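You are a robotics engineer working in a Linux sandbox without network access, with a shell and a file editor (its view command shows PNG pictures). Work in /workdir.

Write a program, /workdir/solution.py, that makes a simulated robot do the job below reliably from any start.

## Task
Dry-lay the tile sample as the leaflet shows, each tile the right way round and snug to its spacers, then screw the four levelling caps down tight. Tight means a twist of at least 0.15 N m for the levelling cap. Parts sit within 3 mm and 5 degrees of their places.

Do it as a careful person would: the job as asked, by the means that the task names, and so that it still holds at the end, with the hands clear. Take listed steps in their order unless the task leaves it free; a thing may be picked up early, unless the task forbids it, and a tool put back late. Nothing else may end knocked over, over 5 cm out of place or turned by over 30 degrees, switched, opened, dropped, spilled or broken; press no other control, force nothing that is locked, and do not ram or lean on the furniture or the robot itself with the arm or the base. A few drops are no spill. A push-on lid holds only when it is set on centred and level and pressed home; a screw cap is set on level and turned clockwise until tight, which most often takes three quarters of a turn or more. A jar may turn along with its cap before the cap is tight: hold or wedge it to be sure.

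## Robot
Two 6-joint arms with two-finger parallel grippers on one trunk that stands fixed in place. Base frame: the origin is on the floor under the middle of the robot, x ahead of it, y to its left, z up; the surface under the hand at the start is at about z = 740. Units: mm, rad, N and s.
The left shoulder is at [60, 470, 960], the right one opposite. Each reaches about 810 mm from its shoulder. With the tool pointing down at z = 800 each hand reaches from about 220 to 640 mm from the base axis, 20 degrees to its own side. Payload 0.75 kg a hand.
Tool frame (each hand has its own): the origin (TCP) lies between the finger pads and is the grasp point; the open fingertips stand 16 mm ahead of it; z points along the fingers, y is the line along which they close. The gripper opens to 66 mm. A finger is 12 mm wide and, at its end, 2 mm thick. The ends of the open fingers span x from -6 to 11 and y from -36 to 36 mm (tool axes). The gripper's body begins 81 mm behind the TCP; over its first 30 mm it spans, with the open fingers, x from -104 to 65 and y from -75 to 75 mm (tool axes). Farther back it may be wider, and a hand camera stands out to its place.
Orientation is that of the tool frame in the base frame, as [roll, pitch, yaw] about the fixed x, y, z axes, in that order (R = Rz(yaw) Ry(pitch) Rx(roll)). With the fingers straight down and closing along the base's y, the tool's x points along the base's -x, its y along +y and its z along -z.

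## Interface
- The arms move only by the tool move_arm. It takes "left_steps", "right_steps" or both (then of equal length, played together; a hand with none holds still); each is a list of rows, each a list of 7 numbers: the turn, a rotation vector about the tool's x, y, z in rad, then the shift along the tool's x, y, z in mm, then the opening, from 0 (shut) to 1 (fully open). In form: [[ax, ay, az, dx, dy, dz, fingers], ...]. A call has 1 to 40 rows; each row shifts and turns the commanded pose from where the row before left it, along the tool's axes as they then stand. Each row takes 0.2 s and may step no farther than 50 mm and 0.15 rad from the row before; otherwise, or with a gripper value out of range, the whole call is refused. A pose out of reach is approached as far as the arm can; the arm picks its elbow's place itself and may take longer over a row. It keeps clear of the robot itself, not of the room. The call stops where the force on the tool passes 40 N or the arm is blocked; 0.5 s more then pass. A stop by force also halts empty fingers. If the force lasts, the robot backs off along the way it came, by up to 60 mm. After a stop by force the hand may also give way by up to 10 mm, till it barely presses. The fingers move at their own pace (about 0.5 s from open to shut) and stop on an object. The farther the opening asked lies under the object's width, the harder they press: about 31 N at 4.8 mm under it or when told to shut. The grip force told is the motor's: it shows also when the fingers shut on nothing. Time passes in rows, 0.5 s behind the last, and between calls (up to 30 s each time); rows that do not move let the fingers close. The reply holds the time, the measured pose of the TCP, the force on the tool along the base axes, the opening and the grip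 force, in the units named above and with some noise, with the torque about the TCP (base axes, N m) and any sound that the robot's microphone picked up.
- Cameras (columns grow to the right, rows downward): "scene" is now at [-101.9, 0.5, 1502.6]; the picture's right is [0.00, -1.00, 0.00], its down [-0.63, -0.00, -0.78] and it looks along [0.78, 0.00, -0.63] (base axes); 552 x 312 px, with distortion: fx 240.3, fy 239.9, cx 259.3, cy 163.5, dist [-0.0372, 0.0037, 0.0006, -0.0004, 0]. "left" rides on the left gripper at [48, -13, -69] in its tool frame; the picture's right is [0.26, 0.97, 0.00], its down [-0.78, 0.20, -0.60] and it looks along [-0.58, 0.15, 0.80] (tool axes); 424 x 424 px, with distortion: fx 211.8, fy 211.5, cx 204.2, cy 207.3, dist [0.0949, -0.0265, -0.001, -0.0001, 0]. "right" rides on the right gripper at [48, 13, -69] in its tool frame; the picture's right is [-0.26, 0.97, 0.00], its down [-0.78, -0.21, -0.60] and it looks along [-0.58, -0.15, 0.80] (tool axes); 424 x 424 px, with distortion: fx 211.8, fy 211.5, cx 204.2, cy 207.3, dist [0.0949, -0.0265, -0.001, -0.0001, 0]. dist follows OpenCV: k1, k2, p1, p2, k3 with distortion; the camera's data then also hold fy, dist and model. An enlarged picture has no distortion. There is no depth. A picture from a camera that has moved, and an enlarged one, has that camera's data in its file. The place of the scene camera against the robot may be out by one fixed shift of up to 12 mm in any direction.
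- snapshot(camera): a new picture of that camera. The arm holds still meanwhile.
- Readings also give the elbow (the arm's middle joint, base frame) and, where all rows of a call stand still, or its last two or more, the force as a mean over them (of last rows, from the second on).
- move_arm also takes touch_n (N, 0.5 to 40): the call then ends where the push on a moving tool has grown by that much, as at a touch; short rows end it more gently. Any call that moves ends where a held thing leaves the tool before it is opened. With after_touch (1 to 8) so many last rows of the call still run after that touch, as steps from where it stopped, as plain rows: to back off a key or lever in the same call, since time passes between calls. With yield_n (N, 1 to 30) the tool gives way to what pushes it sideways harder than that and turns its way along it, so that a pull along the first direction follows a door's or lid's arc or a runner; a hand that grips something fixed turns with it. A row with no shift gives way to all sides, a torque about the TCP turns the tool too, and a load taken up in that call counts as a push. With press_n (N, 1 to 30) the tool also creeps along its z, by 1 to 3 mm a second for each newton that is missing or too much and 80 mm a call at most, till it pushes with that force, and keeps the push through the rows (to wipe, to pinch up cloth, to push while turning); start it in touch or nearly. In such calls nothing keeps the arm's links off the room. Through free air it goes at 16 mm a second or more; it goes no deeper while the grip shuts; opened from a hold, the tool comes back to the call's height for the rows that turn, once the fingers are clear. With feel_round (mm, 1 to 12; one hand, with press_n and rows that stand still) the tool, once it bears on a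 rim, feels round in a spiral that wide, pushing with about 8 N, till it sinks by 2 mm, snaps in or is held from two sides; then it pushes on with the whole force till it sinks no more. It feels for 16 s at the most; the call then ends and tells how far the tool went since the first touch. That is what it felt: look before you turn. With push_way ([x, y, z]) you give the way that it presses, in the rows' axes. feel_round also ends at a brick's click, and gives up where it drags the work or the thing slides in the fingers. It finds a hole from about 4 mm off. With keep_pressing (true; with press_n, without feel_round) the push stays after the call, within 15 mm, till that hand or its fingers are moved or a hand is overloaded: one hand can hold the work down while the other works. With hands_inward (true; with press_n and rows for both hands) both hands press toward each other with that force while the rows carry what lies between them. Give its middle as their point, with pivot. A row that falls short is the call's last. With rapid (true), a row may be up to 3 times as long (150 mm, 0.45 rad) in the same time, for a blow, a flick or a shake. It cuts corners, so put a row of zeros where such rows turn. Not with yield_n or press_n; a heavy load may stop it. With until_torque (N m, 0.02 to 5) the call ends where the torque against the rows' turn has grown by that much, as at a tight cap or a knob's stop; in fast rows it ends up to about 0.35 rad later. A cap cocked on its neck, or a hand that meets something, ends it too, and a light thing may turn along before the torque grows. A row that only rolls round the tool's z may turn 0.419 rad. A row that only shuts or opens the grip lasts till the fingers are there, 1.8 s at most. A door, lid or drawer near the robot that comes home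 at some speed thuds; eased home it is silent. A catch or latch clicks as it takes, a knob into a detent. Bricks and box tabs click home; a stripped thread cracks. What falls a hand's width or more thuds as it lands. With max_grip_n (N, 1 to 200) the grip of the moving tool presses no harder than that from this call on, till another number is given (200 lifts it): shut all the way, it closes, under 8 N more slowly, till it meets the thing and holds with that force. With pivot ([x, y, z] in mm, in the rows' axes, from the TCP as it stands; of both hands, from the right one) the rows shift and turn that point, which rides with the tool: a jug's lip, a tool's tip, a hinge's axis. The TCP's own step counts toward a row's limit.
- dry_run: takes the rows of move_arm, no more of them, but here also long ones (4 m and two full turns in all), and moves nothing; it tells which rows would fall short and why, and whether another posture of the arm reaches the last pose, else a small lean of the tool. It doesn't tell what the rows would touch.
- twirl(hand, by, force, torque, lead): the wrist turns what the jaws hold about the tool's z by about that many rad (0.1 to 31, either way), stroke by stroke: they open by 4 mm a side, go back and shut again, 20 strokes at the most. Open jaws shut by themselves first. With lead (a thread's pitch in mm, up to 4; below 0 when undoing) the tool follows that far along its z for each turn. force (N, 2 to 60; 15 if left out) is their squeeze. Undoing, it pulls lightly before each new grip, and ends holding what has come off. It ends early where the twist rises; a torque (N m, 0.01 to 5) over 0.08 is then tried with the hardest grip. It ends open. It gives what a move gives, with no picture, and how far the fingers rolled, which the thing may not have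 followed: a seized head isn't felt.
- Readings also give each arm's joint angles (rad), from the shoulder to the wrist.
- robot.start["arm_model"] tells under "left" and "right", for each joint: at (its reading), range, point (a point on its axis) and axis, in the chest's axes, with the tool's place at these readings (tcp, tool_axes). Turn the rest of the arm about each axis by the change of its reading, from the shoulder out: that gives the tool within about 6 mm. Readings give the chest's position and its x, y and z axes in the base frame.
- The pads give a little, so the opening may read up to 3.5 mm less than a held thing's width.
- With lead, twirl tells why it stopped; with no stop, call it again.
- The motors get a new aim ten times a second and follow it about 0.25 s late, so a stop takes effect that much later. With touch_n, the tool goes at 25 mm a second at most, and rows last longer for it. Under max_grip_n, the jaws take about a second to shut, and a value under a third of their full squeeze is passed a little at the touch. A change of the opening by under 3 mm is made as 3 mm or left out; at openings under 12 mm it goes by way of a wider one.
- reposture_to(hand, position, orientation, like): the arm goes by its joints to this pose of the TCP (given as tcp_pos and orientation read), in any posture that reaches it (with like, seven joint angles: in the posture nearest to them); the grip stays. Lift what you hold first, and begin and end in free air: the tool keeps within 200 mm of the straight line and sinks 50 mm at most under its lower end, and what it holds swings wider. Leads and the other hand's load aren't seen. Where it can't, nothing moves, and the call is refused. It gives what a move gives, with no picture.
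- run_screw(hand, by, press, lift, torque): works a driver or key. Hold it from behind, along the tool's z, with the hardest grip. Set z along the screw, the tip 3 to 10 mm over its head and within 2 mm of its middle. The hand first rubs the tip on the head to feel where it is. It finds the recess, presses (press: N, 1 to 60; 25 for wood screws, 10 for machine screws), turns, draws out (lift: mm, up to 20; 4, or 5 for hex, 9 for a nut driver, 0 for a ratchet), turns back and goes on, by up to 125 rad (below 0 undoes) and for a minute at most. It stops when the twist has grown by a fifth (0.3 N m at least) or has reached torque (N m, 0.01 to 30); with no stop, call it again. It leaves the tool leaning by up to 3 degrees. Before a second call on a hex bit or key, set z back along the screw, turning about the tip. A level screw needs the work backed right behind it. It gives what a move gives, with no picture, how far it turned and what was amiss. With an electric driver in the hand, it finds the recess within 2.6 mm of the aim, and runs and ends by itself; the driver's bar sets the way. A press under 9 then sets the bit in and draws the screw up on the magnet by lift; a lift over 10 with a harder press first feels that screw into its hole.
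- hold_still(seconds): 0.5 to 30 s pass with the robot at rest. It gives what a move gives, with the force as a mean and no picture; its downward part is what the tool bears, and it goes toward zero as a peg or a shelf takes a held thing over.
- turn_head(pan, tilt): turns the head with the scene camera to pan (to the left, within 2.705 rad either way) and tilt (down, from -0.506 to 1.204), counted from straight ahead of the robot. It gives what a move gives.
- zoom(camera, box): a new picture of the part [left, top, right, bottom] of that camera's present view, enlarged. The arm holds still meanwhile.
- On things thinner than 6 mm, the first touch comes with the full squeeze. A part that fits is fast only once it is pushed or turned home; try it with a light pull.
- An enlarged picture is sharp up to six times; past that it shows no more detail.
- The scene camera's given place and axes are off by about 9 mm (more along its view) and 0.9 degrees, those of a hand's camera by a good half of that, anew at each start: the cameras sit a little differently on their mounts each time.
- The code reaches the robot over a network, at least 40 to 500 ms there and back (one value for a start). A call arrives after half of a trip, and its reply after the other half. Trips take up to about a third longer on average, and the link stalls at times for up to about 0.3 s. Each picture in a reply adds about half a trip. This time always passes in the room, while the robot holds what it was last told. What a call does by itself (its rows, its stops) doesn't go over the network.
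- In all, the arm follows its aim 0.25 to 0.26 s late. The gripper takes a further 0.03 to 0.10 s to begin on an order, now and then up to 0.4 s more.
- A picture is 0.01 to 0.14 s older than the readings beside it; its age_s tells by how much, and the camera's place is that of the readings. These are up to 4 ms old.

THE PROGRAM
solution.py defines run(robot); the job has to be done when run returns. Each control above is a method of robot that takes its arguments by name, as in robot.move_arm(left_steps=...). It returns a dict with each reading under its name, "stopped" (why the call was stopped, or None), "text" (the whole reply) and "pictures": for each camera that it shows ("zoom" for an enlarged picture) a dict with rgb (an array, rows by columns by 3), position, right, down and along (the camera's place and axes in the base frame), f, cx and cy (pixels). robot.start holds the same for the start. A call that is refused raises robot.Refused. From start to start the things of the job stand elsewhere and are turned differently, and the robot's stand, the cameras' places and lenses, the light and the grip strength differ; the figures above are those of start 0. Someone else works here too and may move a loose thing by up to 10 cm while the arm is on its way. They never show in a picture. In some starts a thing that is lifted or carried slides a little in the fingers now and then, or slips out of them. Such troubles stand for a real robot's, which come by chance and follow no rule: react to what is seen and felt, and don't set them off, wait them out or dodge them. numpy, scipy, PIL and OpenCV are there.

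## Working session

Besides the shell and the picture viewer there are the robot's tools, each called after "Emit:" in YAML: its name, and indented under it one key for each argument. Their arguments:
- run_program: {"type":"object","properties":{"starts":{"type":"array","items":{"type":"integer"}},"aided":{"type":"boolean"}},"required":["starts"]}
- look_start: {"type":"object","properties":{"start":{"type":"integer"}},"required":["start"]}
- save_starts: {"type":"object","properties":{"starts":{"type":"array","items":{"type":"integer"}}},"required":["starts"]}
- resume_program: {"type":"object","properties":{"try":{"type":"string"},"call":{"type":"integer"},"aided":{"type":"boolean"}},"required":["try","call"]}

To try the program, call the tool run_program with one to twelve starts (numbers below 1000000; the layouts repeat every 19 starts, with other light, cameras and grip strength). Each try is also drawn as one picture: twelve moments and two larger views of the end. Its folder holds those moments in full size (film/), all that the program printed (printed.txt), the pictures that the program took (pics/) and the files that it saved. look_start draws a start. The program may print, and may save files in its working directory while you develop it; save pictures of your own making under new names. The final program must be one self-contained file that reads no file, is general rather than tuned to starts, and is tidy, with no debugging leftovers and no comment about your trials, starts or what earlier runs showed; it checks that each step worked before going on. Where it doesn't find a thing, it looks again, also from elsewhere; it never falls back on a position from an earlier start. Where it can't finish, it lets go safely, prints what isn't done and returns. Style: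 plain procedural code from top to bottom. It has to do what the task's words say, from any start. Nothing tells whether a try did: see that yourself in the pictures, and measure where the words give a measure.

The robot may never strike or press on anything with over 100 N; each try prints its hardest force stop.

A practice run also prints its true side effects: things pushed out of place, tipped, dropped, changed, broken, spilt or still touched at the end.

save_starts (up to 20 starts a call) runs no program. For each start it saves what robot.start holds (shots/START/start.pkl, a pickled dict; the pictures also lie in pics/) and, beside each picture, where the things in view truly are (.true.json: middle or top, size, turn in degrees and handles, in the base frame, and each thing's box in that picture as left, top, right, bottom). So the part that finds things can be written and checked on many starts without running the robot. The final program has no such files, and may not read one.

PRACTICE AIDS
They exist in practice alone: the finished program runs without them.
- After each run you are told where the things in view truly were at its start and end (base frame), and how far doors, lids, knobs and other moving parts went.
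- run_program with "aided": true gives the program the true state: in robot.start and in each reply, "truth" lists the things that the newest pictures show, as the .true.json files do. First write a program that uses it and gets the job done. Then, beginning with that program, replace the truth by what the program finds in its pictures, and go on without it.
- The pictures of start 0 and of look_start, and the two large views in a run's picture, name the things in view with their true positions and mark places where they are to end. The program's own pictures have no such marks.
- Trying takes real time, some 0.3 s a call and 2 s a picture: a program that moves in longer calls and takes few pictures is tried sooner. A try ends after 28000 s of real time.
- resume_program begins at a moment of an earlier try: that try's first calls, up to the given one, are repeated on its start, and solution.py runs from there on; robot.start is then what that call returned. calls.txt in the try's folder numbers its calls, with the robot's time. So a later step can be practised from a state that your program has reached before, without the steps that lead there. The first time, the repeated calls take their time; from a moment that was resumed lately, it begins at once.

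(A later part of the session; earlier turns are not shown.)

```bash
cd /workdir; cat src/c_arm.py src/d_look.py
```

```text
# ---------------------------------------------------------------- moving an arm

# An arm's error model: joint offsets, camera shift and turn, shift of the base, bending of three joints.
MODEL_SPREAD = np.r_[np.array([1.5, 1, 1, 3, 3, 3]) * DEG, [4] * 3, [0.45 * DEG] * 3, 20, 20, 4, [0.15 * DEG] * 3]
JOINT_RANGE = np.array([[-170, -100, 15, -170, 3, -173], [170, 69.9, 175, 170, 125, 173]]) * DEG
STIFFNESS = np.array([69, 220, 197, 75, 110, 10]) * 1000.0


class Trouble(Exception):
    """A step did not work out."""


def reading_of(reply, hand):
    return pose(Rotation.from_euler("xyz", reply[hand + "_orientation"]).as_matrix(), reply[hand + "_tcp_pos"])


def new_arm(robot, hand):
    read = reading_of(robot.start, hand)
    mount = inv(read) @ given_camera(robot.start["pictures"][hand])
    return {"robot": robot, "hand": hand, "read": read, "aim": read, "mounts": [mount], "mount": mount.copy(),
            "plain view": robot.start["pictures"][hand],
            "width": robot.start[hand + "_grip_width"], "opening": FULL_OPEN, "reply": robot.start,
            "model": np.zeros(len(MODEL_SPREAD)), "views": [], "way": np.zeros(6), "held": None}


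def joint_errors(model, q):
    fore = np.sin(q[1] + q[2])
    tool = np.sin(q[1] + q[2] + q[4])
    return model[:6] + np.array([0, model[15] * 3 * (np.sin(q[1] + ELBOW_SET) - 0.8), model[16] * (2 * fore + tool - 2.3),
                                 0, model[17] * 2 * (tool - 0.3), 0])


def true_pose(arm, read=None, model=None):
    """Where the tool truly is at a reading."""
    model = arm["model"] if model is None else model
    q = joints_for(arm["hand"], arm["read"] if read is None else read)
    return shift(*model[12:15]) @ forward(arm["hand"], q + joint_errors(model, q))


def joints_to_read(arm, M):
    """What the joints read when the tool truly is at M."""
    q = joints_for(arm["hand"], shift(*-arm["model"][12:15]) @ M)
    return q - joint_errors(arm["model"], q)


def can_reach(arm, M, spare=0.0):
    if not 240 < norm(wrist_of(M) - arm["model"][12:15] - shoulder(arm["hand"])) < WRIST_REACH - spare:
        return False
    q = joints_to_read(arm, M) / DEG
    return q[1] < 69 and abs(q[3]) < 80 and 12 < q[4] < 118 and abs(q[5]) < 166


def lead(arm, q, way):
    """How far the command has to lie beyond the joints to move them the given ways against friction and weight."""
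    out = norm(forward(arm["hand"], q)[:2, 3] - shoulder(arm["hand"])[:2])
    friction = np.array([0.25, 0.1 + 0.0012 * out, 0.42, 0.15, 0.1, 0.2]) * DEG
    return np.array([0, 0.06 - 0.0024 * out, -0.68, 0, -0.12, 0]) * DEG + way * friction


def aim_for(arm, command):
    """The pose to command for these joint angles; a command beyond a joint's range would be lost track of."""
    return forward(arm["hand"], np.clip(command, *JOINT_RANGE))


def take_reply(arm, reply):
    hand = arm["hand"]
    arm.update(reply=reply, read=reading_of(reply, hand), width=reply[hand + "_grip_width"])
    if reply["stopped"]:
        arm.update(aim=arm["read"], way=np.zeros(6))
    return reply["stopped"]


def send(arm, aims, still=0):
    """Commands a series of poses, as the motors read them; gives the reason if the arm was stopped."""
    rows, last = [], arm["aim"]
    for aim in aims:
        step = difference(last, aim)
        n = int(np.ceil(max(norm(step[:3]) / 48, norm(step[3:]) / 0.145, 1e-3)))
        for k in range(n):
            turned = nudge(step * k / n)[:3, :3]
            rows.append([*(step[3:] / n), *(turned.T @ step[:3] / n), arm["opening"] / FULL_OPEN])
        last = aim
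    rows += [[0, 0, 0, 0, 0, 0, arm["opening"] / FULL_OPEN]] * still
    arm["aim"] = last
    for k in range(0, len(rows), 40):
        steps = {arm["hand"] + "_steps": [[float(v) for v in row] for row in rows[k:k + 40]]}
        stopped = take_reply(arm, arm["robot"].move_arm(**steps))
        if stopped:
            note("stopped", arm["hand"], stopped)  #DEV
            return stopped
    return None


def follow(arm, poses, still=0, wrench=np.zeros(6)):
    """Takes the tool through true poses, one a row, while its tip exerts a wrench (N, N mm; base axes)."""
    turning = joints_for(arm["hand"], arm["read"])
    aims = []
    for M in poses:
        q = joints_to_read(arm, M)
        moving = abs(q - turning) > 0.05 * DEG
        arm["way"] = np.where(moving, np.sign(q - turning), arm["way"])
        turning = np.where(moving, q, turning)
        aims.append(aim_for(arm, q + lead(arm, q, arm["way"]) + jacobian(arm["hand"], q).T @ wrench / STIFFNESS))
    return send(arm, aims, still)


def eased(n):
    t = np.arange(1, n + 1) / n
    return 0.3 * t + 0.7 * t * t * (3 - 2 * t)


def straight(A, B, step=18.0, turn=0.08):
    """Poses that take the fingertips in a line from A to B."""
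    a, b = apply(A, TIP), apply(B, TIP)
    spin = difference(A, B)[3:]
    n = int(np.ceil(max(norm(b - a) / step, norm(spin) / turn, 1e-3)))
    return [tool_at(a + t * (b - a), (A @ nudge(np.r_[0, 0, 0, t * spin]))[:3, :3]) for t in eased(n)]


def miss_of(arm, goal, point=TIP):
    """Shift of a tool point and turn, in base axes, that would bring the tool to the goal."""
    M = true_pose(arm)
    return np.r_[apply(goal, point) - apply(M, point), rotvec(goal[:3, :3] @ M[:3, :3].T)]


def settle(arm, goal, level=1.0, height=1.5, angle=0.8 * DEG, point=TIP, tries=8):
    """Trims the pose till it is within the tolerances, with as few of the stiff big joints as will do."""
    hand = arm["hand"]
    weights = 1 / np.array([level, level, height, angle, angle, angle])
    for attempt in range(tries + 1):
        miss = miss_of(arm, goal, point) * weights
        if max(norm(miss[:2]), abs(miss[2]), norm(miss[3:])) < 1:
            note("  settled", attempt, miss[:3] / weights[:3], miss[3:] / weights[3:] / DEG)  #DEV
            return True
        if attempt == tries:
            break
        q = joints_for(hand, arm["read"])
        J = jacobian(hand, q, point) * weights[:, None]
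        options = []
        for used in itertools.product((False, True), repeat=3):
            used = np.r_[used, [True] * 3]
            dq = np.zeros(6)
            dq[used] = np.linalg.solve(J[:, used].T @ J[:, used] + np.eye(used.sum()) * 300, J[:, used].T @ miss)
            scatter = np.where(dq * arm["way"] < 0, 0.14, 0.07) * DEG * used * norm(J, axis=0)
            options.append((norm(J @ dq - miss) ** 2 + norm(scatter[:3]) ** 2 * 0.6, dq))
        dq = min(options, key=lambda option: option[0])[1]
        moving = abs(dq) > 0.03 * DEG
        way = np.where(moving, np.sign(dq), arm["way"])
        command = joints_for(hand, arm["aim"]) + dq * moving + 0.8 * (lead(arm, q, way) - lead(arm, q, arm["way"]))
        if attempt:
            command += np.where(stuck & (way == arm["way"]) & moving, way * 0.08 * DEG, 0)
        arm["way"] = way
        if send(arm, [aim_for(arm, command)], still=2):
            return False
        stuck = moving & ((joints_for(hand, arm["read"]) - q) * way < 0.35 * abs(dq))
    note("  not settled", miss[:3] / weights[:3], miss[3:] / weights[3:] / DEG)  #DEV
    return False


def sink(arm, depth):
    """Lowers a settled tool slowly; joints that hardly have to move keep their trim."""
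    q = joints_for(arm["hand"], arm["read"])
    dq = joints_to_read(arm, shift(0, 0, -depth) @ true_pose(arm)) - q
    way = np.where(abs(dq) > 0.04 * depth * DEG, np.sign(dq), arm["way"])
    command = joints_for(arm["hand"], arm["aim"]) + 0.9 * (lead(arm, q, way) - lead(arm, q, arm["way"]))
    arm["way"] = way
    return send(arm, [aim_for(arm, command + t * dq) for t in np.linspace(0, 1, int(depth / 1.5) + 1)], still=2)


def go_to(arm, goal, step=18.0, still=2):
    """A straight move through free air."""
    if follow(arm, straight(true_pose(arm), goal, step), still):
        raise Trouble("the %s arm was stopped: %s" % (arm["hand"], arm["reply"]["stopped"]))
    note("  go", arm["hand"], apply(goal, TIP), "miss", miss_of(arm, goal)[:3])  #DEV


def set_fingers(arm, opening, still=3):
    arm["opening"] = float(np.clip(opening, 0, FULL_OPEN))
    send(arm, [], still)
    return arm["width"]


def swing(hand, A, B):
    """Poses from A to B that stay within reach and within the wrist's range, and keep a held thing level."""
    ends = []
    for M in (A, B):
        heading = heading_of(M)
        lean = np.arctan2(M[:3, 2] @ rot_z(heading)[:, 0], -M[2, 2])
        w = wrist_of(M) - shoulder(hand)
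        waist = np.arctan2(w[1], w[0])
        ends.append(np.r_[waist, np.hypot(w[0], w[1]), M[2, 3], wrap(heading - waist), lean,
                          rotvec(leaning(heading, lean).T @ M[:3, :3])])
    change = ends[1] - ends[0]
    turn = max(abs(change[0] + change[3]) + abs(change[4]), 1.3 * abs(change[3]))
    poses = []
    for t in eased(int(np.ceil(max(norm(B[:3, 3] - A[:3, 3]) / 24, turn / 0.1, 2)))):
        waist, out, z, heading, lean, *rest = ends[0] + t * change
        R = leaning(waist + heading, lean) @ nudge(np.r_[0, 0, 0, rest])[:3, :3]
        height = z - HAND * R[2, 2] - shoulder(hand)[2]
        out = min(out, np.sqrt((WRIST_REACH + 2) ** 2 - height ** 2))
        poses.append(pose(R, shoulder(hand) + rot_z(waist) @ (out, 0, height) + HAND * R[:, 2]))
    return poses


# ---------------------------------------------------------------- keeping clear

def finger_outline(width, side, depth=66.0):
    """Points on the surface of one wedge-shaped finger, in the tool's frame."""
    back = np.arange(0, depth, 4.0)
    half, thick = TIP_HALF_WIDTH + 0.36 * back, 2 + 0.36 * back
    return np.vstack([np.c_[TIP[0] + u * half, side * (width / 2 + v * thick), TIP[2] - back]
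                      for u, v in ((-1, 0), (-1, 1), (1, 0), (1, 1), (1, 0.5), (0, 0), (0, 1))])


@functools.lru_cache(maxsize=64)
def hand_balls(hand, width):
    """The hand as balls (x, y, z, radius) in the tool's frame: fingers, camera, bracket, wrist and rail."""
    fingers = np.vstack([finger_outline(width, side) for side in (-1, 1)])
    balls = [(54, 14 * SIDE[hand], -77, 17), (40, 8 * SIDE[hand], -85, 8), (-80, 0, -130, 36), (0, 0, -170, 50)]
    balls += [(x, y, -92, 14) for x in (-12, 24) for y in range(-66, 67, 22)]
    balls += [(x, side * (width / 2 + y), -58, 12) for x in (-10, 22) for y in (8, 18) for side in (-1, 1)]
    return np.vstack([np.c_[fingers, np.zeros(len(fingers))], balls])


@functools.lru_cache(maxsize=4)
def part_balls(kind):
    """The lower outline of a part as balls in its own frame."""
    if kind == "cap":
        a = np.arange(12) * np.pi / 6
        return np.c_[FLANGE_RADIUS * np.cos(a), FLANGE_RADIUS * np.sin(a), 0 * a - CAP_HEIGHT, 0 * a]
    steps = np.linspace(-TILE_HALF, TILE_HALF, 9)
    return np.array([(x, y, -TILE_THICK, 0) for x in steps for y in steps])


def moved_balls(M, balls):
    return np.c_[apply(M, balls[:, :3]), balls[:, 3]]


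def prism(M, half_x, half_y, rounding=0.0):
    return M[0, 3], M[1, 3], M[2, 3], yaw_of(M), half_x, half_y, rounding


def spacers(job):
    prisms = []
    for k in range(4):
        M = job["board"] @ flat(0, 0, 0, k * QUARTER) @ shift(PITCH / 2, PITCH / 2, 0)
        low = M @ shift(0, 0, -5)
        prisms += [prism(M @ shift(0, 0, POST_TOP), 0, 0, POST_RADIUS), prism(low, SPACER_ARM, 1.5), prism(low, 1.5, SPACER_ARM)]
    return prisms


def part_prisms(part):
    M = part["pose"]
    if part["kind"] == "cap":
        return [prism(M, 0, 0, CAP_RADIUS), prism(M @ shift(0, 0, FLANGE_HEIGHT - CAP_HEIGHT), 0, 0, FLANGE_RADIUS)]
    return [prism(M, TILE_HALF, TILE_HALF)]


def obstacles(job, without=None, above=0.0):
    """All that stands higher than a level, as upright prisms: top centre, yaw, half sizes and rounding."""
    board = job["board"]
    prisms = spacers(job) + [prism(board, TILE_HALF, TILE_HALF), prism(board @ shift(0, 0, -TILE_THICK), BOARD_HALF, BOARD_HALF)]
    for part in job["parts"]:
        if part is not without:
            prisms += part_prisms(part)
    return np.array([p for p in prisms if p[2] > above + 5])


def distances(balls, prisms):
    """Level distance and height of each ball's centre from each prism."""
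    dx, dy = balls[:, None, 0] - prisms[:, 0], balls[:, None, 1] - prisms[:, 1]
    c, s = np.cos(prisms[:, 3]), np.sin(prisms[:, 3])
    x, y = abs(c * dx + s * dy) - prisms[:, 4], abs(c * dy - s * dx) - prisms[:, 5]
    level = np.hypot(np.maximum(x, 0), np.maximum(y, 0)) + np.minimum(np.maximum(x, y), 0) - prisms[:, 6]
    return level, balls[:, None, 2] - prisms[:, 2]


def clearance(balls, prisms):
    level, above = distances(balls, prisms)
    gap = np.hypot(np.maximum(level, 0), np.maximum(above, 0)) + np.minimum(np.maximum(level, above), 0)
    return (gap - balls[:, None, 3]).min()


def rise_needed(balls, prisms, beside, over):
    level, above = distances(balls, prisms)
    return np.where(level - balls[:, None, 3] < beside, over + balls[:, None, 3] - above, -1e3).max()


def travel(job, arm, goal, still=2):
    """Takes the hand, with what it holds, up, across and down to the goal, clear of all that stands about."""
    start = true_pose(arm)
    balls = hand_balls(arm["hand"], arm["width"])
    held = arm["held"]
    if held:
        balls = np.vstack([balls, moved_balls(held["in_tool"], part_balls(held["kind"]))])
    prisms = np.vstack([obstacles(job, held), prism(shift(0, 0, TABLE_Z + CAP_HEIGHT - 6), 5e3, 5e3)])
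    across = [start] + swing(arm["hand"], start, goal)
    lifts = np.array([max(0.0, rise_needed(moved_balls(M, balls), prisms, 22, 14 if held else 24)) for M in across])
    heights = np.array([M[2, 3] for M in across]) + lifts
    heights = np.minimum(np.maximum.accumulate(heights), np.maximum.accumulate(heights[::-1])[::-1])
    heights = np.max([np.r_[heights[1:], heights[-1]], heights, np.r_[heights[0], heights[:-1]]], axis=0)
    across = [shift(0, 0, z - M[2, 3]) @ M for M, z in zip(across, heights)]
    path = straight(start, across[0], 14) + across[1:] + straight(across[-1], goal, 14)
    if follow(arm, path, still):
        raise Trouble("the %s arm was stopped: %s" % (arm["hand"], arm["reply"]["stopped"]))
    note("  travel", arm["hand"], apply(goal, TIP), "miss", miss_of(arm, goal)[:3], "rows", len(path))  #DEV


def park(job, arm):
    """Takes the hand out of the head camera's view of the table and out of the other hand's way."""
    goal = pose(leaning(0.0, 0.0), (310, -470 * SIDE[arm["hand"]], 960))
    if norm(true_pose(arm)[:3, 3] - goal[:3, 3]) > 60:
        travel(job, arm, goal, still=0)
        aim = arm["aim"]
        note("  park lag", (joints_for(arm["hand"], aim) - joints_for(arm["hand"], arm["read"])) / DEG)  #DEV
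        take_reply(arm, job["robot"].reposture_to(
            hand=arm["hand"], position=aim[:3, 3].tolist(), like=arm["reply"][arm["hand"] + "_joint angles"],
            orientation=Rotation.from_matrix(aim[:3, :3]).as_euler("xyz").tolist()))
        arm["way"] = np.zeros(6)


# ---------------------------------------------------------------- looking

def box_around(pic, camera, middle, half, aspect):
    """The pixel box of a camera's plain picture that holds a ball about a point."""
    P = apply(inv(camera), middle)
    rows, columns = pic["rgb"].shape[:2]
    high = min(half * pic["f"] / max(P[2], 30.0), rows / 2)
    wide = min(high * aspect, columns / 2)
    u, v = np.clip(project(pic, P), (wide, high), (columns - wide, rows - high))
    return [int(u - wide), int(v - high), int(u + wide), int(v + high)]


def hide(pic, P):
    """Marks what lies behind some points, given in the camera's frame, as hidden."""
    P = P[P[:, 2] > 8]
    if len(P):
        cv2.fillConvexPoly(pic["hidden"], cv2.convexHull(project(pic, P).clip(-3000, 3000).astype(np.int32)), 1)


def hand_picture(arm, middle=None, half=60.0):
    """A picture of a hand's camera, enlarged about a point if one is given, and the camera's true pose."""
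    robot, hand = arm["robot"], arm["hand"]
    in_tool = nudge(arm["model"][6:12]) @ arm["mount"]
    if middle is None:
        pic = robot.snapshot(camera=hand)["pictures"][hand]
    else:
        box = box_around(arm["plain view"], true_pose(arm) @ in_tool, middle, half, 1.0)
        pic = robot.zoom(camera=hand, box=box)["pictures"]["zoom"]
    pic = dict(pic, read=given_camera(pic) @ inv(arm["mount"]), in_tool=in_tool)
    pic["hidden"] = np.zeros(pic["rgb"].shape[:2], np.uint8)
    for side in (-1, 1):
        hide(pic, apply(inv(in_tool), finger_outline(arm["width"], side)))
    return pic, true_pose(arm, pic["read"]) @ in_tool


def upright_outline(radius, low, high):
    return [(*rot_z(a)[:2, 0] * radius, z) for a in np.arange(12) * QUARTER / 3 for z in (low, high)]


def hide_caps(pic, camera, poses):
    for M in poses:
        hide(pic, apply(inv(camera) @ M, upright_outline(FLANGE_RADIUS, -CAP_HEIGHT, 0)))


def tile_picture(job, arm):
    """A plain picture of a hand's camera in which posts and caps count as hiding what is behind them."""
    pic, camera = hand_picture(arm)
    for k in range(4):
        hide(pic, apply(inv(camera) @ place_of(job, "cap", k), upright_outline(POST_RADIUS, -CAP_HEIGHT, POST_TOP - CAP_HEIGHT)))
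    hide_caps(pic, camera, [true_pose(arm) @ part["in_tool"] if part is arm["held"] else part["pose"] for part in job["parts"]
                            if part["kind"] == "cap" and (part is arm["held"] or part["place"] is not None)])
    return pic, camera


def head_picture(job, middle, half):
    """An enlarged picture of the head camera about a point, and the camera's true pose."""
    robot = job["robot"]
    box = box_around(job["head view"], job["head fix"] @ given_camera(job["head view"]), middle, half, 1.75)
    pic = robot.zoom(camera="scene", box=box)["pictures"]["zoom"]
    return dict(pic, hidden=np.zeros(pic["rgb"].shape[:2], np.uint8)), job["head fix"] @ given_camera(pic)


def find_board(job):
    """Finds the board with the head camera, and corrects that camera's pose by it."""
    robot = job["robot"]
    for pan, tilt in ((0.0, 0.82), (0.15, 0.7), (-0.15, 0.95)):
        robot.turn_head(pan=pan, tilt=tilt)
        robot.hold_still(seconds=0.5)
        job["head view"] = robot.snapshot(camera="scene")["pictures"]["scene"]
        job["head fix"] = np.eye(4)
        pic, camera = head_picture(job, (500, 0, FACE_Z), 230)
        for guess in tile_candidates(pic, camera, "centre", (500, 0, FACE_Z), (200, 300), np.arange(-40, 45, 8) * DEG, 3):
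            pic, camera = head_picture(job, guess[:3, 3], 135)
            guess = fit_part(pic, camera, "centre", guess, (10, 10, 5, 0.01, 0.01, 0.1))[0]
            seen, share, _ = fit_part(pic, camera, "centre", guess, (20, 20, 15, 0.03, 0.03, 0.1))
            note("board", seen[:3, 3], yaw_of(seen) / DEG, share)  #DEV
            if share > 0.45:
                ray = seen[:3, 3] - camera[:3, 3]
                job["board"] = flat(*(seen[:2, 3] + 0.6 * ray[:2] / ray[2] * (FACE_Z - seen[2, 3])), FACE_Z, yaw_of(seen))
                job["head fix"] = job["board"] @ inv(seen)
                return
    raise Trouble("the board was not found")


def refit_model(arm):
    """Fits the arm's error model to all its views of the board."""
    def misses(x):
        model = x * MODEL_SPREAD
        in_tool = nudge(model[6:12]) @ arm["mount"]
        return np.concatenate([x] + [
            weight @ difference(board, true_pose(arm, given @ inv(arm["mount"]), model) @ in_tool @ seen)
            for given, seen, board, weight in arm["views"]])

    result = least_squares(misses, arm["model"] / MODEL_SPREAD, loss="soft_l1", f_scale=2.0, max_nfev=15)
    arm["model"] = result.x * MODEL_SPREAD
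    return np.sqrt(np.mean(result.fun[len(MODEL_SPREAD):] ** 2))


def view_board(job, arm, doubt):
    """Measures the board from where the hand is and adds that view to the arm's; doubt is in mm."""
    pic, camera = hand_picture(arm)
    board = job["board"]
    turn = doubt / 250
    guesses = [board]
    if doubt > 4:
        yaws = yaw_of(board) + np.arange(-12, 13, 4) * DEG
        guesses = tile_candidates(pic, camera, "centre", board[:3, 3], (2 * doubt + 10,) * 2, yaws, 2)
    for guess in guesses:
        spread = (doubt, doubt, doubt, turn, turn, turn)
        if doubt > 4:
            middle = MARKS["centre"][norm(MARKS["centre"][:, :2], axis=1) < PITCH]
            guess = fit_marks(pic, camera, guess, middle, spread, (7, 4, 2.5))[0]
        seen, share, covariance = fit_part(pic, camera, "centre", guess, np.multiply(spread, 3), 8 if doubt > 4 else 4)
        note("  view", round(share, 2), difference(board, seen) * [1, 1, 1, 57, 57, 57], np.sqrt(np.diag(covariance)) * [1, 1, 1, 57, 57, 57])  #DEV
        if share > 0.4:
            covariance = covariance + np.diag(np.r_[[0.2] * 3, [0.07 * DEG] * 3] ** 2)
            arm["mounts"].append(inv(arm["read"]) @ given_camera(pic))
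            arm["mount"][:3, 3] = np.median([M[:3, 3] for M in arm["mounts"]], axis=0)
            arm["views"].append((given_camera(pic), inv(camera) @ seen, board, np.linalg.cholesky(inv(covariance)).T))
            return True
    return False


def calibrate(job, arm):
    """Looks at the board from several postures to learn where the hand and its camera truly are."""
    hand, middle = arm["hand"], job["board"][:3, 3]
    toward = bearing(hand, middle)
    fit = np.inf
    postures = ((0, 15, 170), (-45, 10, 150), (45, 10, 150), (0, 35, 130), (-35, 32, 140), (35, 32, 140),
                (0, -5, 190), (-70, 0, 170), (70, 0, 170), (-20, 22, 200), (20, 22, 120), (0, 25, 160))
    for heading, lean, height in postures:
        R = leaning(toward + heading * DEG * SIDE[hand], lean * DEG)
        camera_at = arm["mount"][:3, 3]
        for back in range(60, 260, 10):
            eye = middle + (0, 0, height) - rot_z(toward + 0.6 * heading * DEG * SIDE[hand])[:, 0] * back
            goal = tool_at(eye, R, camera_at)
            if can_reach(arm, goal, 12):
                break
        else:
            continue
        goal[2, 3] = max(goal[2, 3], FACE_Z + 75)
        travel(job, arm, goal, still=4)
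        if view_board(job, arm, (20, 12, 8, 5)[len(arm["views"])] if len(arm["views"]) < 4 else 4):
            fit = refit_model(arm)
        if len(arm["views"]) >= 8 and fit < 1.5:
            break
    note("model", hand, round(fit, 2), arm["model"][:6] / DEG, arm["model"][6:9], arm["model"][9:12] / DEG, arm["model"][12:15], arm["model"][15:] / DEG)  #DEV
    if len(arm["views"]) < 5 or fit > 3:
        raise Trouble("the %s hand's camera could not make out the board" % hand)


def good_fit(kind, share, expected=False):
    return share > (0.42 if kind == "cap" else 0.58 if expected else 0.68)


def measure(pic, camera, kind, guess, doubt, tilt=0.02):
    """The pose of a part that is expected within some mm of a guess, or None if it is not seen there."""
    spread = (doubt, doubt, 3, tilt, tilt, 0 if kind == "cap" else 0.1)
    M, share, _ = fit_part(pic, camera, kind, guess, spread, doubt + 2)
    if share < (0.55 if kind == "cap" else 0.85):
        if kind == "cap":
            guesses = [guess @ shift(*(doubt * rot_z(k * QUARTER)[:, 0])) for k in range(4)]
        else:
            yaws = yaw_of(guess) + np.arange(-15, 16, 5) * DEG
            guesses = tile_candidates(pic, camera, kind, guess[:3, 3], (doubt + 6,) * 2, yaws, 2)
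        fits = [fit_part(pic, camera, kind, other, spread, 5)[:2] for other in guesses]
        M, share = max(fits + [(M, share)], key=lambda fit: fit[1])
    note("  measure", kind, "share %.2f" % share, difference(guess, M) * [1, 1, 1, 57, 57, 57])  #DEV
    return M if good_fit(kind, share, expected=True) else None


def look_at(job, arm, kind, guess, doubt, tilt=0.02):
    """Measures a part with a hand's camera."""
    view = hand_picture(arm, apply(guess, (0, 0, -CAP_HEIGHT / 2)), 40 + doubt) if kind == "cap" else tile_picture(job, arm)
    return measure(*view, kind, guess, doubt, tilt)


def board_in(job, pic, camera, without=None):
    """Where a hand's picture shows the board; the arm's small errors shift it as they shift all else."""
    laid = [moved_marks(inv(job["board"]) @ part["pose"], MARKS[part["kind"]]) for part in job["parts"]
            if part["kind"] != "cap" and part is not without and (part["kind"], part["place"]) in job["passed"]]
    B, hit, cov = fit_marks(pic, camera, job["board"], np.vstack([MARKS["centre"]] + laid),
                            (1.5, 1.5, 1.5, 0.008, 0.008, 0.008), (7, 4, 2.5, 2))
    note("  board", hit.sum(), difference(job["board"], B) * [1, 1, 1, 57, 57, 57], np.sqrt(np.diag(cov))[:3])  #DEV
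    return B


def levelled(M):
    return flat(*M[:3, 3], yaw_of(M))


def height_of(kind):
    return CAP_HEIGHT if kind == "cap" else TILE_THICK


def place_of(job, kind, k):
    """Where the k-th part of a kind belongs."""
    at = (PITCH / 2, PITCH / 2, CAP_HEIGHT) if kind == "cap" else (*HOME[kind], 0)
    return job["board"] @ flat(0, 0, 0, k * QUARTER) @ shift(*at)


def offset_of(place, M):
    """How far a pose is off a place, in the place's axes: x, y and yaw."""
    D = inv(place) @ M
    return np.array([D[0, 3], D[1, 3], yaw_of(D)])


def parts_in(job, pic, camera, middle, half, ground):
    """The tiles and caps that a picture shows about a point, standing on the table or on the board."""
    found = []
    for kind in ("edge", "corner", "cap"):
        level = np.r_[middle[:2], ground + height_of(kind)]
        if kind == "cap":
            guesses = cap_candidates(pic, camera, level, half, 10)
        else:
            guesses = tile_candidates(pic, camera, kind, level, half, np.arange(0, 360, 10) * DEG, 9, 2.0)
            guesses += [place_of(job, kind, k) for k in range(4) if ground > TABLE_Z]
        for guess in guesses:
            M, share, _ = fit_part(pic, camera, kind, guess, (6, 6, 0, 0, 0, 0 if kind == "cap" else 0.15))
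            on_board = abs(offset_of(job["board"], M)[:2]).max() < BOARD_HALF
            if (0.3 if kind == "cap" else 0.6) < share < (0.5 if kind == "cap" else 0.85) and on_board == (ground > TABLE_Z): note("  cand", kind, M[:3, 3], round(yaw_of(M) / DEG, 1), round(share, 2))  #DEV
            if good_fit(kind, share) and on_board == (ground > TABLE_Z):
                found.append({"kind": kind, "pose": M, "share": share, "place": None})
    return found


def part_at(job, kind, k):
    return next((part for part in job["parts"] if part["kind"] == kind and part["place"] == k), None)


def note_places(job):
    """Notes for each place the tile that lies in it, or by it and turned so that it can be slid in."""
    pairs = []
    for part, k in itertools.product(job["parts"], range(4)):
        if part["kind"] != "cap" and part["pose"][2, 3] > FACE_Z - 5:
            x, y, yaw = offset_of(place_of(job, part["kind"], k), part["pose"])
            if abs(yaw) < 30 * DEG and x > -6 and (y > -6 or part["kind"] == "edge"):
                pairs.append((np.hypot(x, y), part, k))
    for _, part, k in sorted(pairs, key=lambda pair: pair[0]):
        if part_at(job, part["kind"], k) is None:
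            part["place"] = k


def caps_on_posts(job, pic, camera):
    """The caps that a picture shows on the posts, each at its height."""
    caps = []
    for k in range(4):
        fits = [fit_part(pic, camera, "cap", shift(0, 0, height) @ place_of(job, "cap", k), (0.3, 0.3, 4, 0, 0, 0), 3)[:2]
                for height in (0, THREAD_START / 2, THREAD_START, POST_TOP)]
        M, share = max(fits, key=lambda fit: fit[1])
        if share > 0.25: note("  post", k, "share %.2f height %.2f" % (share, cap_gap(M)))  #DEV
        if good_fit("cap", share):
            caps.append({"kind": "cap", "pose": M, "share": 1 + share, "place": k})
    return caps


def cap_gap(M):
    """How high a cap's foot is over the tiles."""
    return M[2, 3] - CAP_HEIGHT - FACE_Z


def survey(job):
    """Clears the head camera's view and finds all parts anew."""
    for arm in job["arms"].values():
        park(job, arm)
    job["robot"].hold_still(seconds=0.5)
    centre = job["board"][:3, 3]
    pic, camera = head_picture(job, centre, 140)
    seen, share, _ = fit_part(pic, camera, "centre", job["board"], (2, 2, 2, 0.005, 0.005, 0.005), 4)
    note("  head board", "share %.2f" % share, difference(job["board"], seen) * [1, 1, 1, 57, 57, 57])  #DEV
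    if share > 0.4:
        camera = job["board"] @ inv(seen) @ camera
    found = caps_on_posts(job, pic, camera)
    hide_caps(pic, camera, [cap["pose"] for cap in found])
    found += parts_in(job, pic, camera, centre, (BOARD_HALF, BOARD_HALF), BOARD_Z)
    for side in (-1, 1):
        middle = centre + (20, side * 280, -10)
        found += parts_in(job, *head_picture(job, middle, 185), middle, (290, 300), TABLE_Z)
    job["parts"] = []
    for part in sorted(found, key=lambda part: -part["share"]):
        if all(norm(part["pose"][:2, 3] - other["pose"][:2, 3]) > (30 if "cap" in (part["kind"], other["kind"]) else 45)
               for other in job["parts"]):
            job["parts"].append(part)
    note_places(job)
    note("survey", "".join(sorted(p["kind"][:2] if p["kind"] != "edge" else "E" for p in job["parts"])).replace("ca", "K").replace("co", "C"), "min share %.2f" % min(p["share"] for p in job["parts"] if p["kind"] != "cap"), *["%s%d(%.1f %.1f %.1f)" % (p["kind"][0], p["place"], *(offset_of(place_of(job, p["kind"], p["place"]), p["pose"]) * [1, 1, 57.3])) for p in sorted(job["parts"], key=lambda p: (p["kind"] != "edge", p["place"] or 0)) if p["place"] is not None and p["kind"] != "cap"])  #DEV
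```

```bash
cd /workdir; cat src/e_plan.py src/f_carry.py
```

```text
# ---------------------------------------------------------------- planning

GRIP = np.array([4.4, 0.0, 9.0])
LOW_TIP, HIGH_TIP = TIP + (TIP_HALF_WIDTH, 0, 0), TIP - (TIP_HALF_WIDTH, 0, 0)
LEANS = (6, 15, 23, 30, 35, 40)
RELAY_COST, SWING_COST = 20.0, 1.0
OPEN_TO_TAKE = {"edge": FULL_OPEN, "corner": FULL_OPEN, "cap": 54.0}
OPEN_TO_LEAVE = {"edge": 63.0, "corner": 63.0, "cap": 46.0}


def grip_of(kind, turn, lean, along, raised):
    """A part's pose in the tool's frame when it is held by its sides."""
    G = tool_at(along * rot_z(turn)[:, 0], leaning(turn, lean), GRIP)
    G[2, 3] += (9.5 if kind == "cap" else 3.5) + raised - height_of(kind) - apply(G, [LOW_TIP, HIGH_TIP])[:, 2].min()
    return inv(G)


def grips_for(kind):
    """All grips on a part, each with its cost."""
    if kind == "cap":
        choices = [0], LEANS + (45, 50), (0, -4), (0, 6)
    else:
        choices = range(4), LEANS, (0, -16, 16), (0, 4)
    return [(8 * (lean / 40) ** 4 + min(abs(along), 4) + 1.5 * raised, grip_of(kind, k * QUARTER, lean * DEG, along, raised))
            for k, lean, along, raised in itertools.product(*choices)]


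def strain(arm, G):
    """How awkward a tool pose is for an arm; infinite where it is out of reach."""
    if not can_reach(arm, G):
        return np.inf
    q = joints_to_read(arm, G) / DEG
    return (max(0, q[1] - 60) / 3 + 2 * max(0, q[1] - 66) + max(0, 40 - q[2]) / 4
            + (q[3] / 50) ** 2 + max(0, abs(q[4] - 62) - 30) / 5 + (q[5] / 90) ** 2)


def hand_cost(job, arm, G, opening, prisms):
    """The strain of a tool pose, and more where the hand has little room or comes near the leaflet behind the board."""
    cost = strain(arm, G)
    if cost < np.inf:
        balls = moved_balls(G, hand_balls(arm["hand"], opening))
        room = clearance(balls, prisms)
        cost += np.inf if room < 2 else 3 * max(0, 6 - room)
        cost += max(0, (balls[:, 0] + balls[:, 3]).max() - job["board"][0, 3] - BOARD_HALF - 10) / 3
    return cost


def around(job, part, M):
    """What stands in the way of a part at pose M."""
    return obstacles(job, part, M[2, 3] - height_of(part["kind"]))


def way_to_hold(job, arm, part, M, grip, opening):
    """The cost of holding a part at M with a grip, and the part's pose; a cap may be held from any side."""
    poses = [M] if part["kind"] != "cap" else [
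        flat(*M[:3, 3], bearing(arm["hand"], M[:3, 3]) + turn * DEG) for turn in range(-90, 91, 15)]
    prisms = around(job, part, M)
    return min(((hand_cost(job, arm, P @ inv(grip), opening, prisms), P) for P in poses), key=lambda way: way[0])


def landings(job, kind, k):
    """Free poses on the board from which a tile can be slid to its place, cheapest first."""
    place = place_of(job, kind, k)
    prisms = obstacles(job, above=BOARD_Z)
    if kind == "corner":
        outs = (4.5, 8, 11, 15, 20, 26, 33, 40, 46)
        offsets = [(x, y, yaw, 0.6 * np.hypot(x, y) + 1.5 * abs(yaw))
                   for x, y, yaw in itertools.product(outs, outs, (0, -8, 8, -16, 16, -24, 24))]
    else:
        offsets = [(x, side * y, -side * yaw, 0.35 * np.hypot(x, y) + 6 * (y > 12) + SWING_COST * (yaw - 2.5)) for x, y, yaw, side in itertools.product(
            (11, 13, 15, 18, 21, 26, 33, 40, 46), range(3, 100, 6), (2.5, 7, 12, 17, 22), (-1, 1))]
    found = []
    for x, y, yaw, cost in offsets:
        M = place @ flat(x, y, 0, yaw * DEG)
        balls = moved_balls(M, part_balls(kind))
        if clearance(balls, prisms) > 2.9 and balls[:, 0].max() < job["board"][0, 3] + BOARD_HALF + 4:
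            found.append((cost, M))
    return sorted(found, key=lambda landing: landing[0])


def tile_endings(job, kind, k):
    """The good ways to set a tile down by its place: cost, arm, grip and pose."""
    prisms = obstacles(job, above=BOARD_Z)
    spots = landings(job, kind, k)
    endings = []
    for arm in job["arms"].values():
        for grip_cost, grip in grips_for(kind):
            best, to_tool = (np.inf, None), inv(grip)
            for cost, M in spots:
                if cost > best[0]:
                    break
                best = min(best, (cost + hand_cost(job, arm, M @ to_tool, OPEN_TO_LEAVE[kind], prisms), M), key=lambda way: way[0])
            if best[0] < np.inf:
                endings.append((grip_cost + best[0], arm, grip, best[1]))
    return sorted(endings, key=lambda ending: ending[0])


def stroke_for(job, arm, cap, top, grip):
    """The widest range of headings, from high to low, through which a hand can turn a cap; with its cost."""
    prisms = obstacles(job, cap)
    prisms = prisms[np.hypot(prisms[:, 0] - top[0], prisms[:, 1] - top[1]) > CAP_RADIUS]
    headings = bearing(arm["hand"], top) + np.arange(60, -61, -5) * DEG
    costs = [hand_cost(job, arm, flat(*top, heading) @ inv(grip), OPEN_TO_LEAVE["cap"], prisms) for heading in headings]
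    return min(((np.mean(costs[i:j + 1]) + 1200 / (5 * (j - i)), headings[i], headings[j])
                for i in range(len(headings)) for j in range(i + 4, min(i + 19, len(headings)))), key=lambda stroke: stroke[0])


def cap_endings(job, k, cap=None):
    """The good ways to put a cap on a post: cost, arm, grip and pose."""
    top = place_of(job, "cap", k)[:3, 3]
    endings = []
    for arm in job["arms"].values():
        for grip_cost, grip in grips_for("cap"):
            cost, first, last = stroke_for(job, arm, cap, top, grip)
            if cost < np.inf:
                endings.append((grip_cost + cost, arm, grip, flat(*top, (first + last) / 2)))
    return sorted(endings, key=lambda ending: ending[0])


def free_spots(job, part):
    """Places on the table with room for a part, nearest to it first."""
    board = job["board"]
    prisms = obstacles(job, part, TABLE_Z)
    spots = [apply(board, (x, y, TABLE_Z + height_of(part["kind"]) - FACE_Z))
             for x in range(-170, 101, 30) for y in range(-360, 361, 30)]
    need = FLANGE_RADIUS + 12 if part["kind"] == "cap" else TILE_HALF + 8
    spots = [spot for spot in spots if distances(np.r_[spot, 0][None], prisms)[0].min() > need]
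    return sorted(spots, key=lambda spot: norm(spot - part["pose"][:3, 3]))


def takings(job, part):
    """The ways to take a part where it lies, cheapest first: cost, arm, grip and pose."""
    ways = []
    for arm in job["arms"].values():
        for grip_cost, grip in grips_for(part["kind"]):
            cost, M = way_to_hold(job, arm, part, part["pose"], grip, OPEN_TO_TAKE[part["kind"]])
            if cost < np.inf:
                ways.append((grip_cost + cost, arm, grip, M))
    return sorted(ways, key=lambda way: way[0])


def plan_relay(job, part, endings):
    """The cheapest move that lays a part on the table so that one of the endings can take it from there."""
    kind, best = part["kind"], (np.inf,)
    firsts = takings(job, part)
    good = 0
    for spot in free_spots(job, part) if firsts else []:
        before = best[0]
        prisms = around(job, part, shift(*spot))
        for yaw in [0] if kind == "cap" else np.arange(0, 360, 15) * DEG + yaw_of(job["board"]):
            M = flat(*spot, yaw)
            if clearance(moved_balls(M, part_balls(kind)), prisms) < 8:
                continue
            then = min(cost + 1.5 * way_to_hold(job, arm, part, M, grip, OPEN_TO_TAKE[kind] + 4)[0] for cost, arm, grip, _ in endings)
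            for cost, arm, grip, start in firsts:
                if then + cost >= best[0]:
                    break
                more, goal = way_to_hold(job, arm, part, M, grip, OPEN_TO_TAKE[kind])
                if then + cost + more < best[0]:
                    best = (then + cost + more, part, arm, grip, start, goal)
        good += before < np.inf
        if good > 8:
            break
    return best


def plan_move(job, kind, k):
    """The next move that brings a loose part to place k: part, arm, grip, its pose now and after; and whether it arrives."""
    loose = [part for part in job["parts"] if part["kind"] == kind and part["place"] is None]
    endings = cap_endings(job, k) if kind == "cap" else tile_endings(job, kind, k)
    if not loose or not endings:
        raise Trouble("no loose %s was found" % kind if endings else "its place is out of reach")
    best = (np.inf,)
    for part in loose:
        for cost, arm, grip, goal in endings:
            more, start = way_to_hold(job, arm, part, part["pose"], grip, OPEN_TO_TAKE[kind])
            if cost + more < best[0]:
                best = (cost + more, part, arm, grip, start, goal)
    arrives = True
    if best[0] > endings[0][0] + RELAY_COST + 10:
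        endings = [ending for ending in endings if ending[0] < endings[0][0] + 15][:8]
        hands = {ending[1]["hand"] for ending in endings}
        for part in sorted(loose, key=lambda part: min(norm(part["pose"][:3, 3] - shoulder(hand)) for hand in hands)):
            relay = plan_relay(job, part, endings)
            if relay[0] + RELAY_COST < best[0]:
                best, arrives = (relay[0] + RELAY_COST, *relay[1:]), False
            if best[0] < endings[0][0] + RELAY_COST + 20:
                break
    if best[0] == np.inf:
        raise Trouble("no %s lies where a hand can take it" % kind)
    note("plan", kind, k, "cost %.1f of %.1f" % (best[0], endings[0][0]), best[2]["hand"], "arrives" if arrives else "relay", best[4][:2, 3])  #DEV
    return (*best[1:], arrives)


def press_cost(job, arm, G, opening, prisms):
    """Like the hand's cost; but a nearly stretched arm also controls its pressing badly."""
    stretch = norm(wrist_of(G) - arm["model"][12:15] - shoulder(arm["hand"]))
    return hand_cost(job, arm, G, opening, prisms) + max(0, stretch - 550) / 3


def rim_margin(grip, opening):
    """How far the pressing fingertips are inside the tile's rim."""
    return TILE_HALF - abs(apply(inv(grip), [LOW_TIP + (0, side * (opening / 2 + 1), 0) for side in (-1, 1)])[:, :2]).max()


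def plan_press(job, tile, path):
    """How to press two fingertips on a tile so as to slide it along as much of a path as can be: arm, opening, grip."""
    prisms = obstacles(job, tile, FACE_Z)
    M, choices = path[0], []
    for arm, lean, turn, opening, along, aside in itertools.product(
            job["arms"].values(), (23, 30, 35, 39, 42), (0, -6, 6, -12, 12, -20, 20, -30, 30), (56, 50, 43, 36, 28, 20, 13), (0, -8, -16, -23), (0, -6, 6, -12, 12)):
        heading = bearing(arm["hand"], M[:3, 3]) + turn * DEG
        grip = inv(tool_at(M[:3, 3] + rot_z(heading) @ (along, aside, 0), leaning(heading, lean * DEG), LOW_TIP)) @ M
        if rim_margin(grip, opening) > 4.5:
            cost = ((lean - 32) / 8) ** 2 + abs(turn) / 6 + abs(50 - opening) / 2 + np.hypot(along, aside) / 1.5
            choices.append((cost, arm, opening, grip))
            choices[-1] += ((lean, turn, opening, along, aside),)  #DEV
    best = (np.inf,)
    for cost, arm, opening, grip, *info in sorted(choices, key=lambda choice: choice[0]):
        worst = 0
        for done, P in enumerate(path):
            worst = max(worst, press_cost(job, arm, P @ inv(grip), opening, prisms))
            if cost + worst >= best[0]:
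                break
            left = len(path) - 1 - done
            total = cost + worst + (15 + 7 * left) * (left > 0)
            if done >= min(2, len(path) - 1) and total < best[0]:
                best = (total, arm, opening, grip)
                chosen = info, left  #DEV
    if best[0] == np.inf:
        raise Trouble("no hand can reach the tile to slide it")
    note("press plan", best[1]["hand"], chosen, "cost %.1f" % best[0])  #DEV
    return best[1:]


# ---------------------------------------------------------------- taking and leaving parts

def holds(arm, kind):
    """Whether the shut fingers stand as wide as the part."""
    return arm["opening"] == 0 and -3.5 < arm["width"] - 2 * (CAP_RADIUS if kind == "cap" else TILE_HALF) < 1.5


def work_with(job, arm):
    for other in job["arms"].values():
        if other is not arm:
            park(job, other)


def rise(arm, height):
    """Lifts the hand straight up, by at least about that much."""
    goal = shift(0, 0, height) @ true_pose(arm)
    go_to(arm, goal, 8, still=1)
    if miss_of(arm, goal)[2] > 4:
        settle(arm, goal, 8, 4, 4 * DEG, tries=3)


def take(job, arm, part, grip, start):
    """Looks at a part from above, takes it and lifts it."""
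    kind = part["kind"]
    work_with(job, arm)
    arm["opening"] = OPEN_TO_TAKE[kind]
    travel(job, arm, shift(0, 0, 45) @ start @ inv(grip), still=3)
    seen = look_at(job, arm, kind, start, 5)
    if seen is None or norm(seen[:2, 3] - start[:2, 3]) > 9 or abs(offset_of(start, seen)[2]) > 8 * DEG:
        raise Trouble("the %s is no longer where it was seen" % kind)
    part["pose"] = levelled(seen)
    G = part["pose"] @ inv(grip)
    above = shift(0, 0, height_of(kind) + 2) @ G
    go_to(arm, above, 8)
    settle(arm, above, 1.2, 3.0, 1.2 * DEG)
    go_to(arm, G, 5)
    if abs(miss_of(arm, G)[2]) > 6:
        raise Trouble("the fingers did not get down beside the %s" % kind)
    settle(arm, G, 1.5, 1.2, 1.2 * DEG, tries=4)
    set_fingers(arm, 0, 4)
    if not holds(arm, kind):
        raise Trouble("the fingers missed the %s" % kind)
    part["in_tool"] = inv(true_pose(arm)) @ part["pose"]
    part["in_tool"][1, 3] = 0
    part["from"], part["grip"], part["place"], arm["held"] = part["pose"], grip, None, part
    rise(arm, 18)


def check_hold(arm, pic, camera):
    """Measures how the held part sits in the fingers now."""
    part = arm["held"]
    seen = measure(pic, camera, part["kind"], true_pose(arm) @ part["in_tool"], 4, 0.06)
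    if not holds(arm, part["kind"]):
        raise Trouble("the %s slipped out of the fingers" % part["kind"])
    if seen is not None:
        part["in_tool"] = inv(true_pose(arm)) @ seen
    return seen is not None


def let_go(job, arm, pose_left):
    """Opens the fingers a little and lifts them off the part."""
    part = arm["held"]
    set_fingers(arm, OPEN_TO_LEAVE[part["kind"]], 2)
    part["pose"], arm["held"] = pose_left, None
    rise(arm, height_of(part["kind"]) + 10)


def put_down(job, arm, grip, goal):
    """Sets the held part down at a pose on the board or the table."""
    part = arm["held"]
    kind, ground = part["kind"], goal[2, 3] - height_of(part["kind"])
    G = goal @ inv(grip)
    balls = np.vstack([moved_balls(G, hand_balls(arm["hand"], FULL_OPEN)), moved_balls(goal, part_balls(kind))])
    lift = shift(0, 0, max(14, rise_needed(balls, around(job, part, goal), 7, 6)))
    travel(job, arm, lift @ G, still=3)
    pic, camera = hand_picture(arm, (true_pose(arm) @ part["in_tool"])[:3, 3] - (0, 0, 14) if kind == "cap" else None, 45)
    check_hold(arm, pic, camera)
    held = levelled(G @ part["in_tool"])
    G = goal @ inv(flat(*held[:3, 3], yaw_of(goal)) if kind == "cap" else held) @ G
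    G[2, 3] += max(-2.0, ground + 0.5 - apply(G, [LOW_TIP, HIGH_TIP])[:, 2].min())
    settle(arm, lift @ G, 1.2, 3.0, 0.7 * DEG)
    if follow(arm, straight(true_pose(arm), G, 4), 2) or miss_of(arm, G)[2] < -6:
        raise Trouble("the %s did not get down" % kind)
    settle(arm, G, 3.0, 2.6, 1.5 * DEG, tries=2)
    let_go(job, arm, flat(*(true_pose(arm) @ part["in_tool"])[:2, 3], goal[2, 3], yaw_of(goal)))
```

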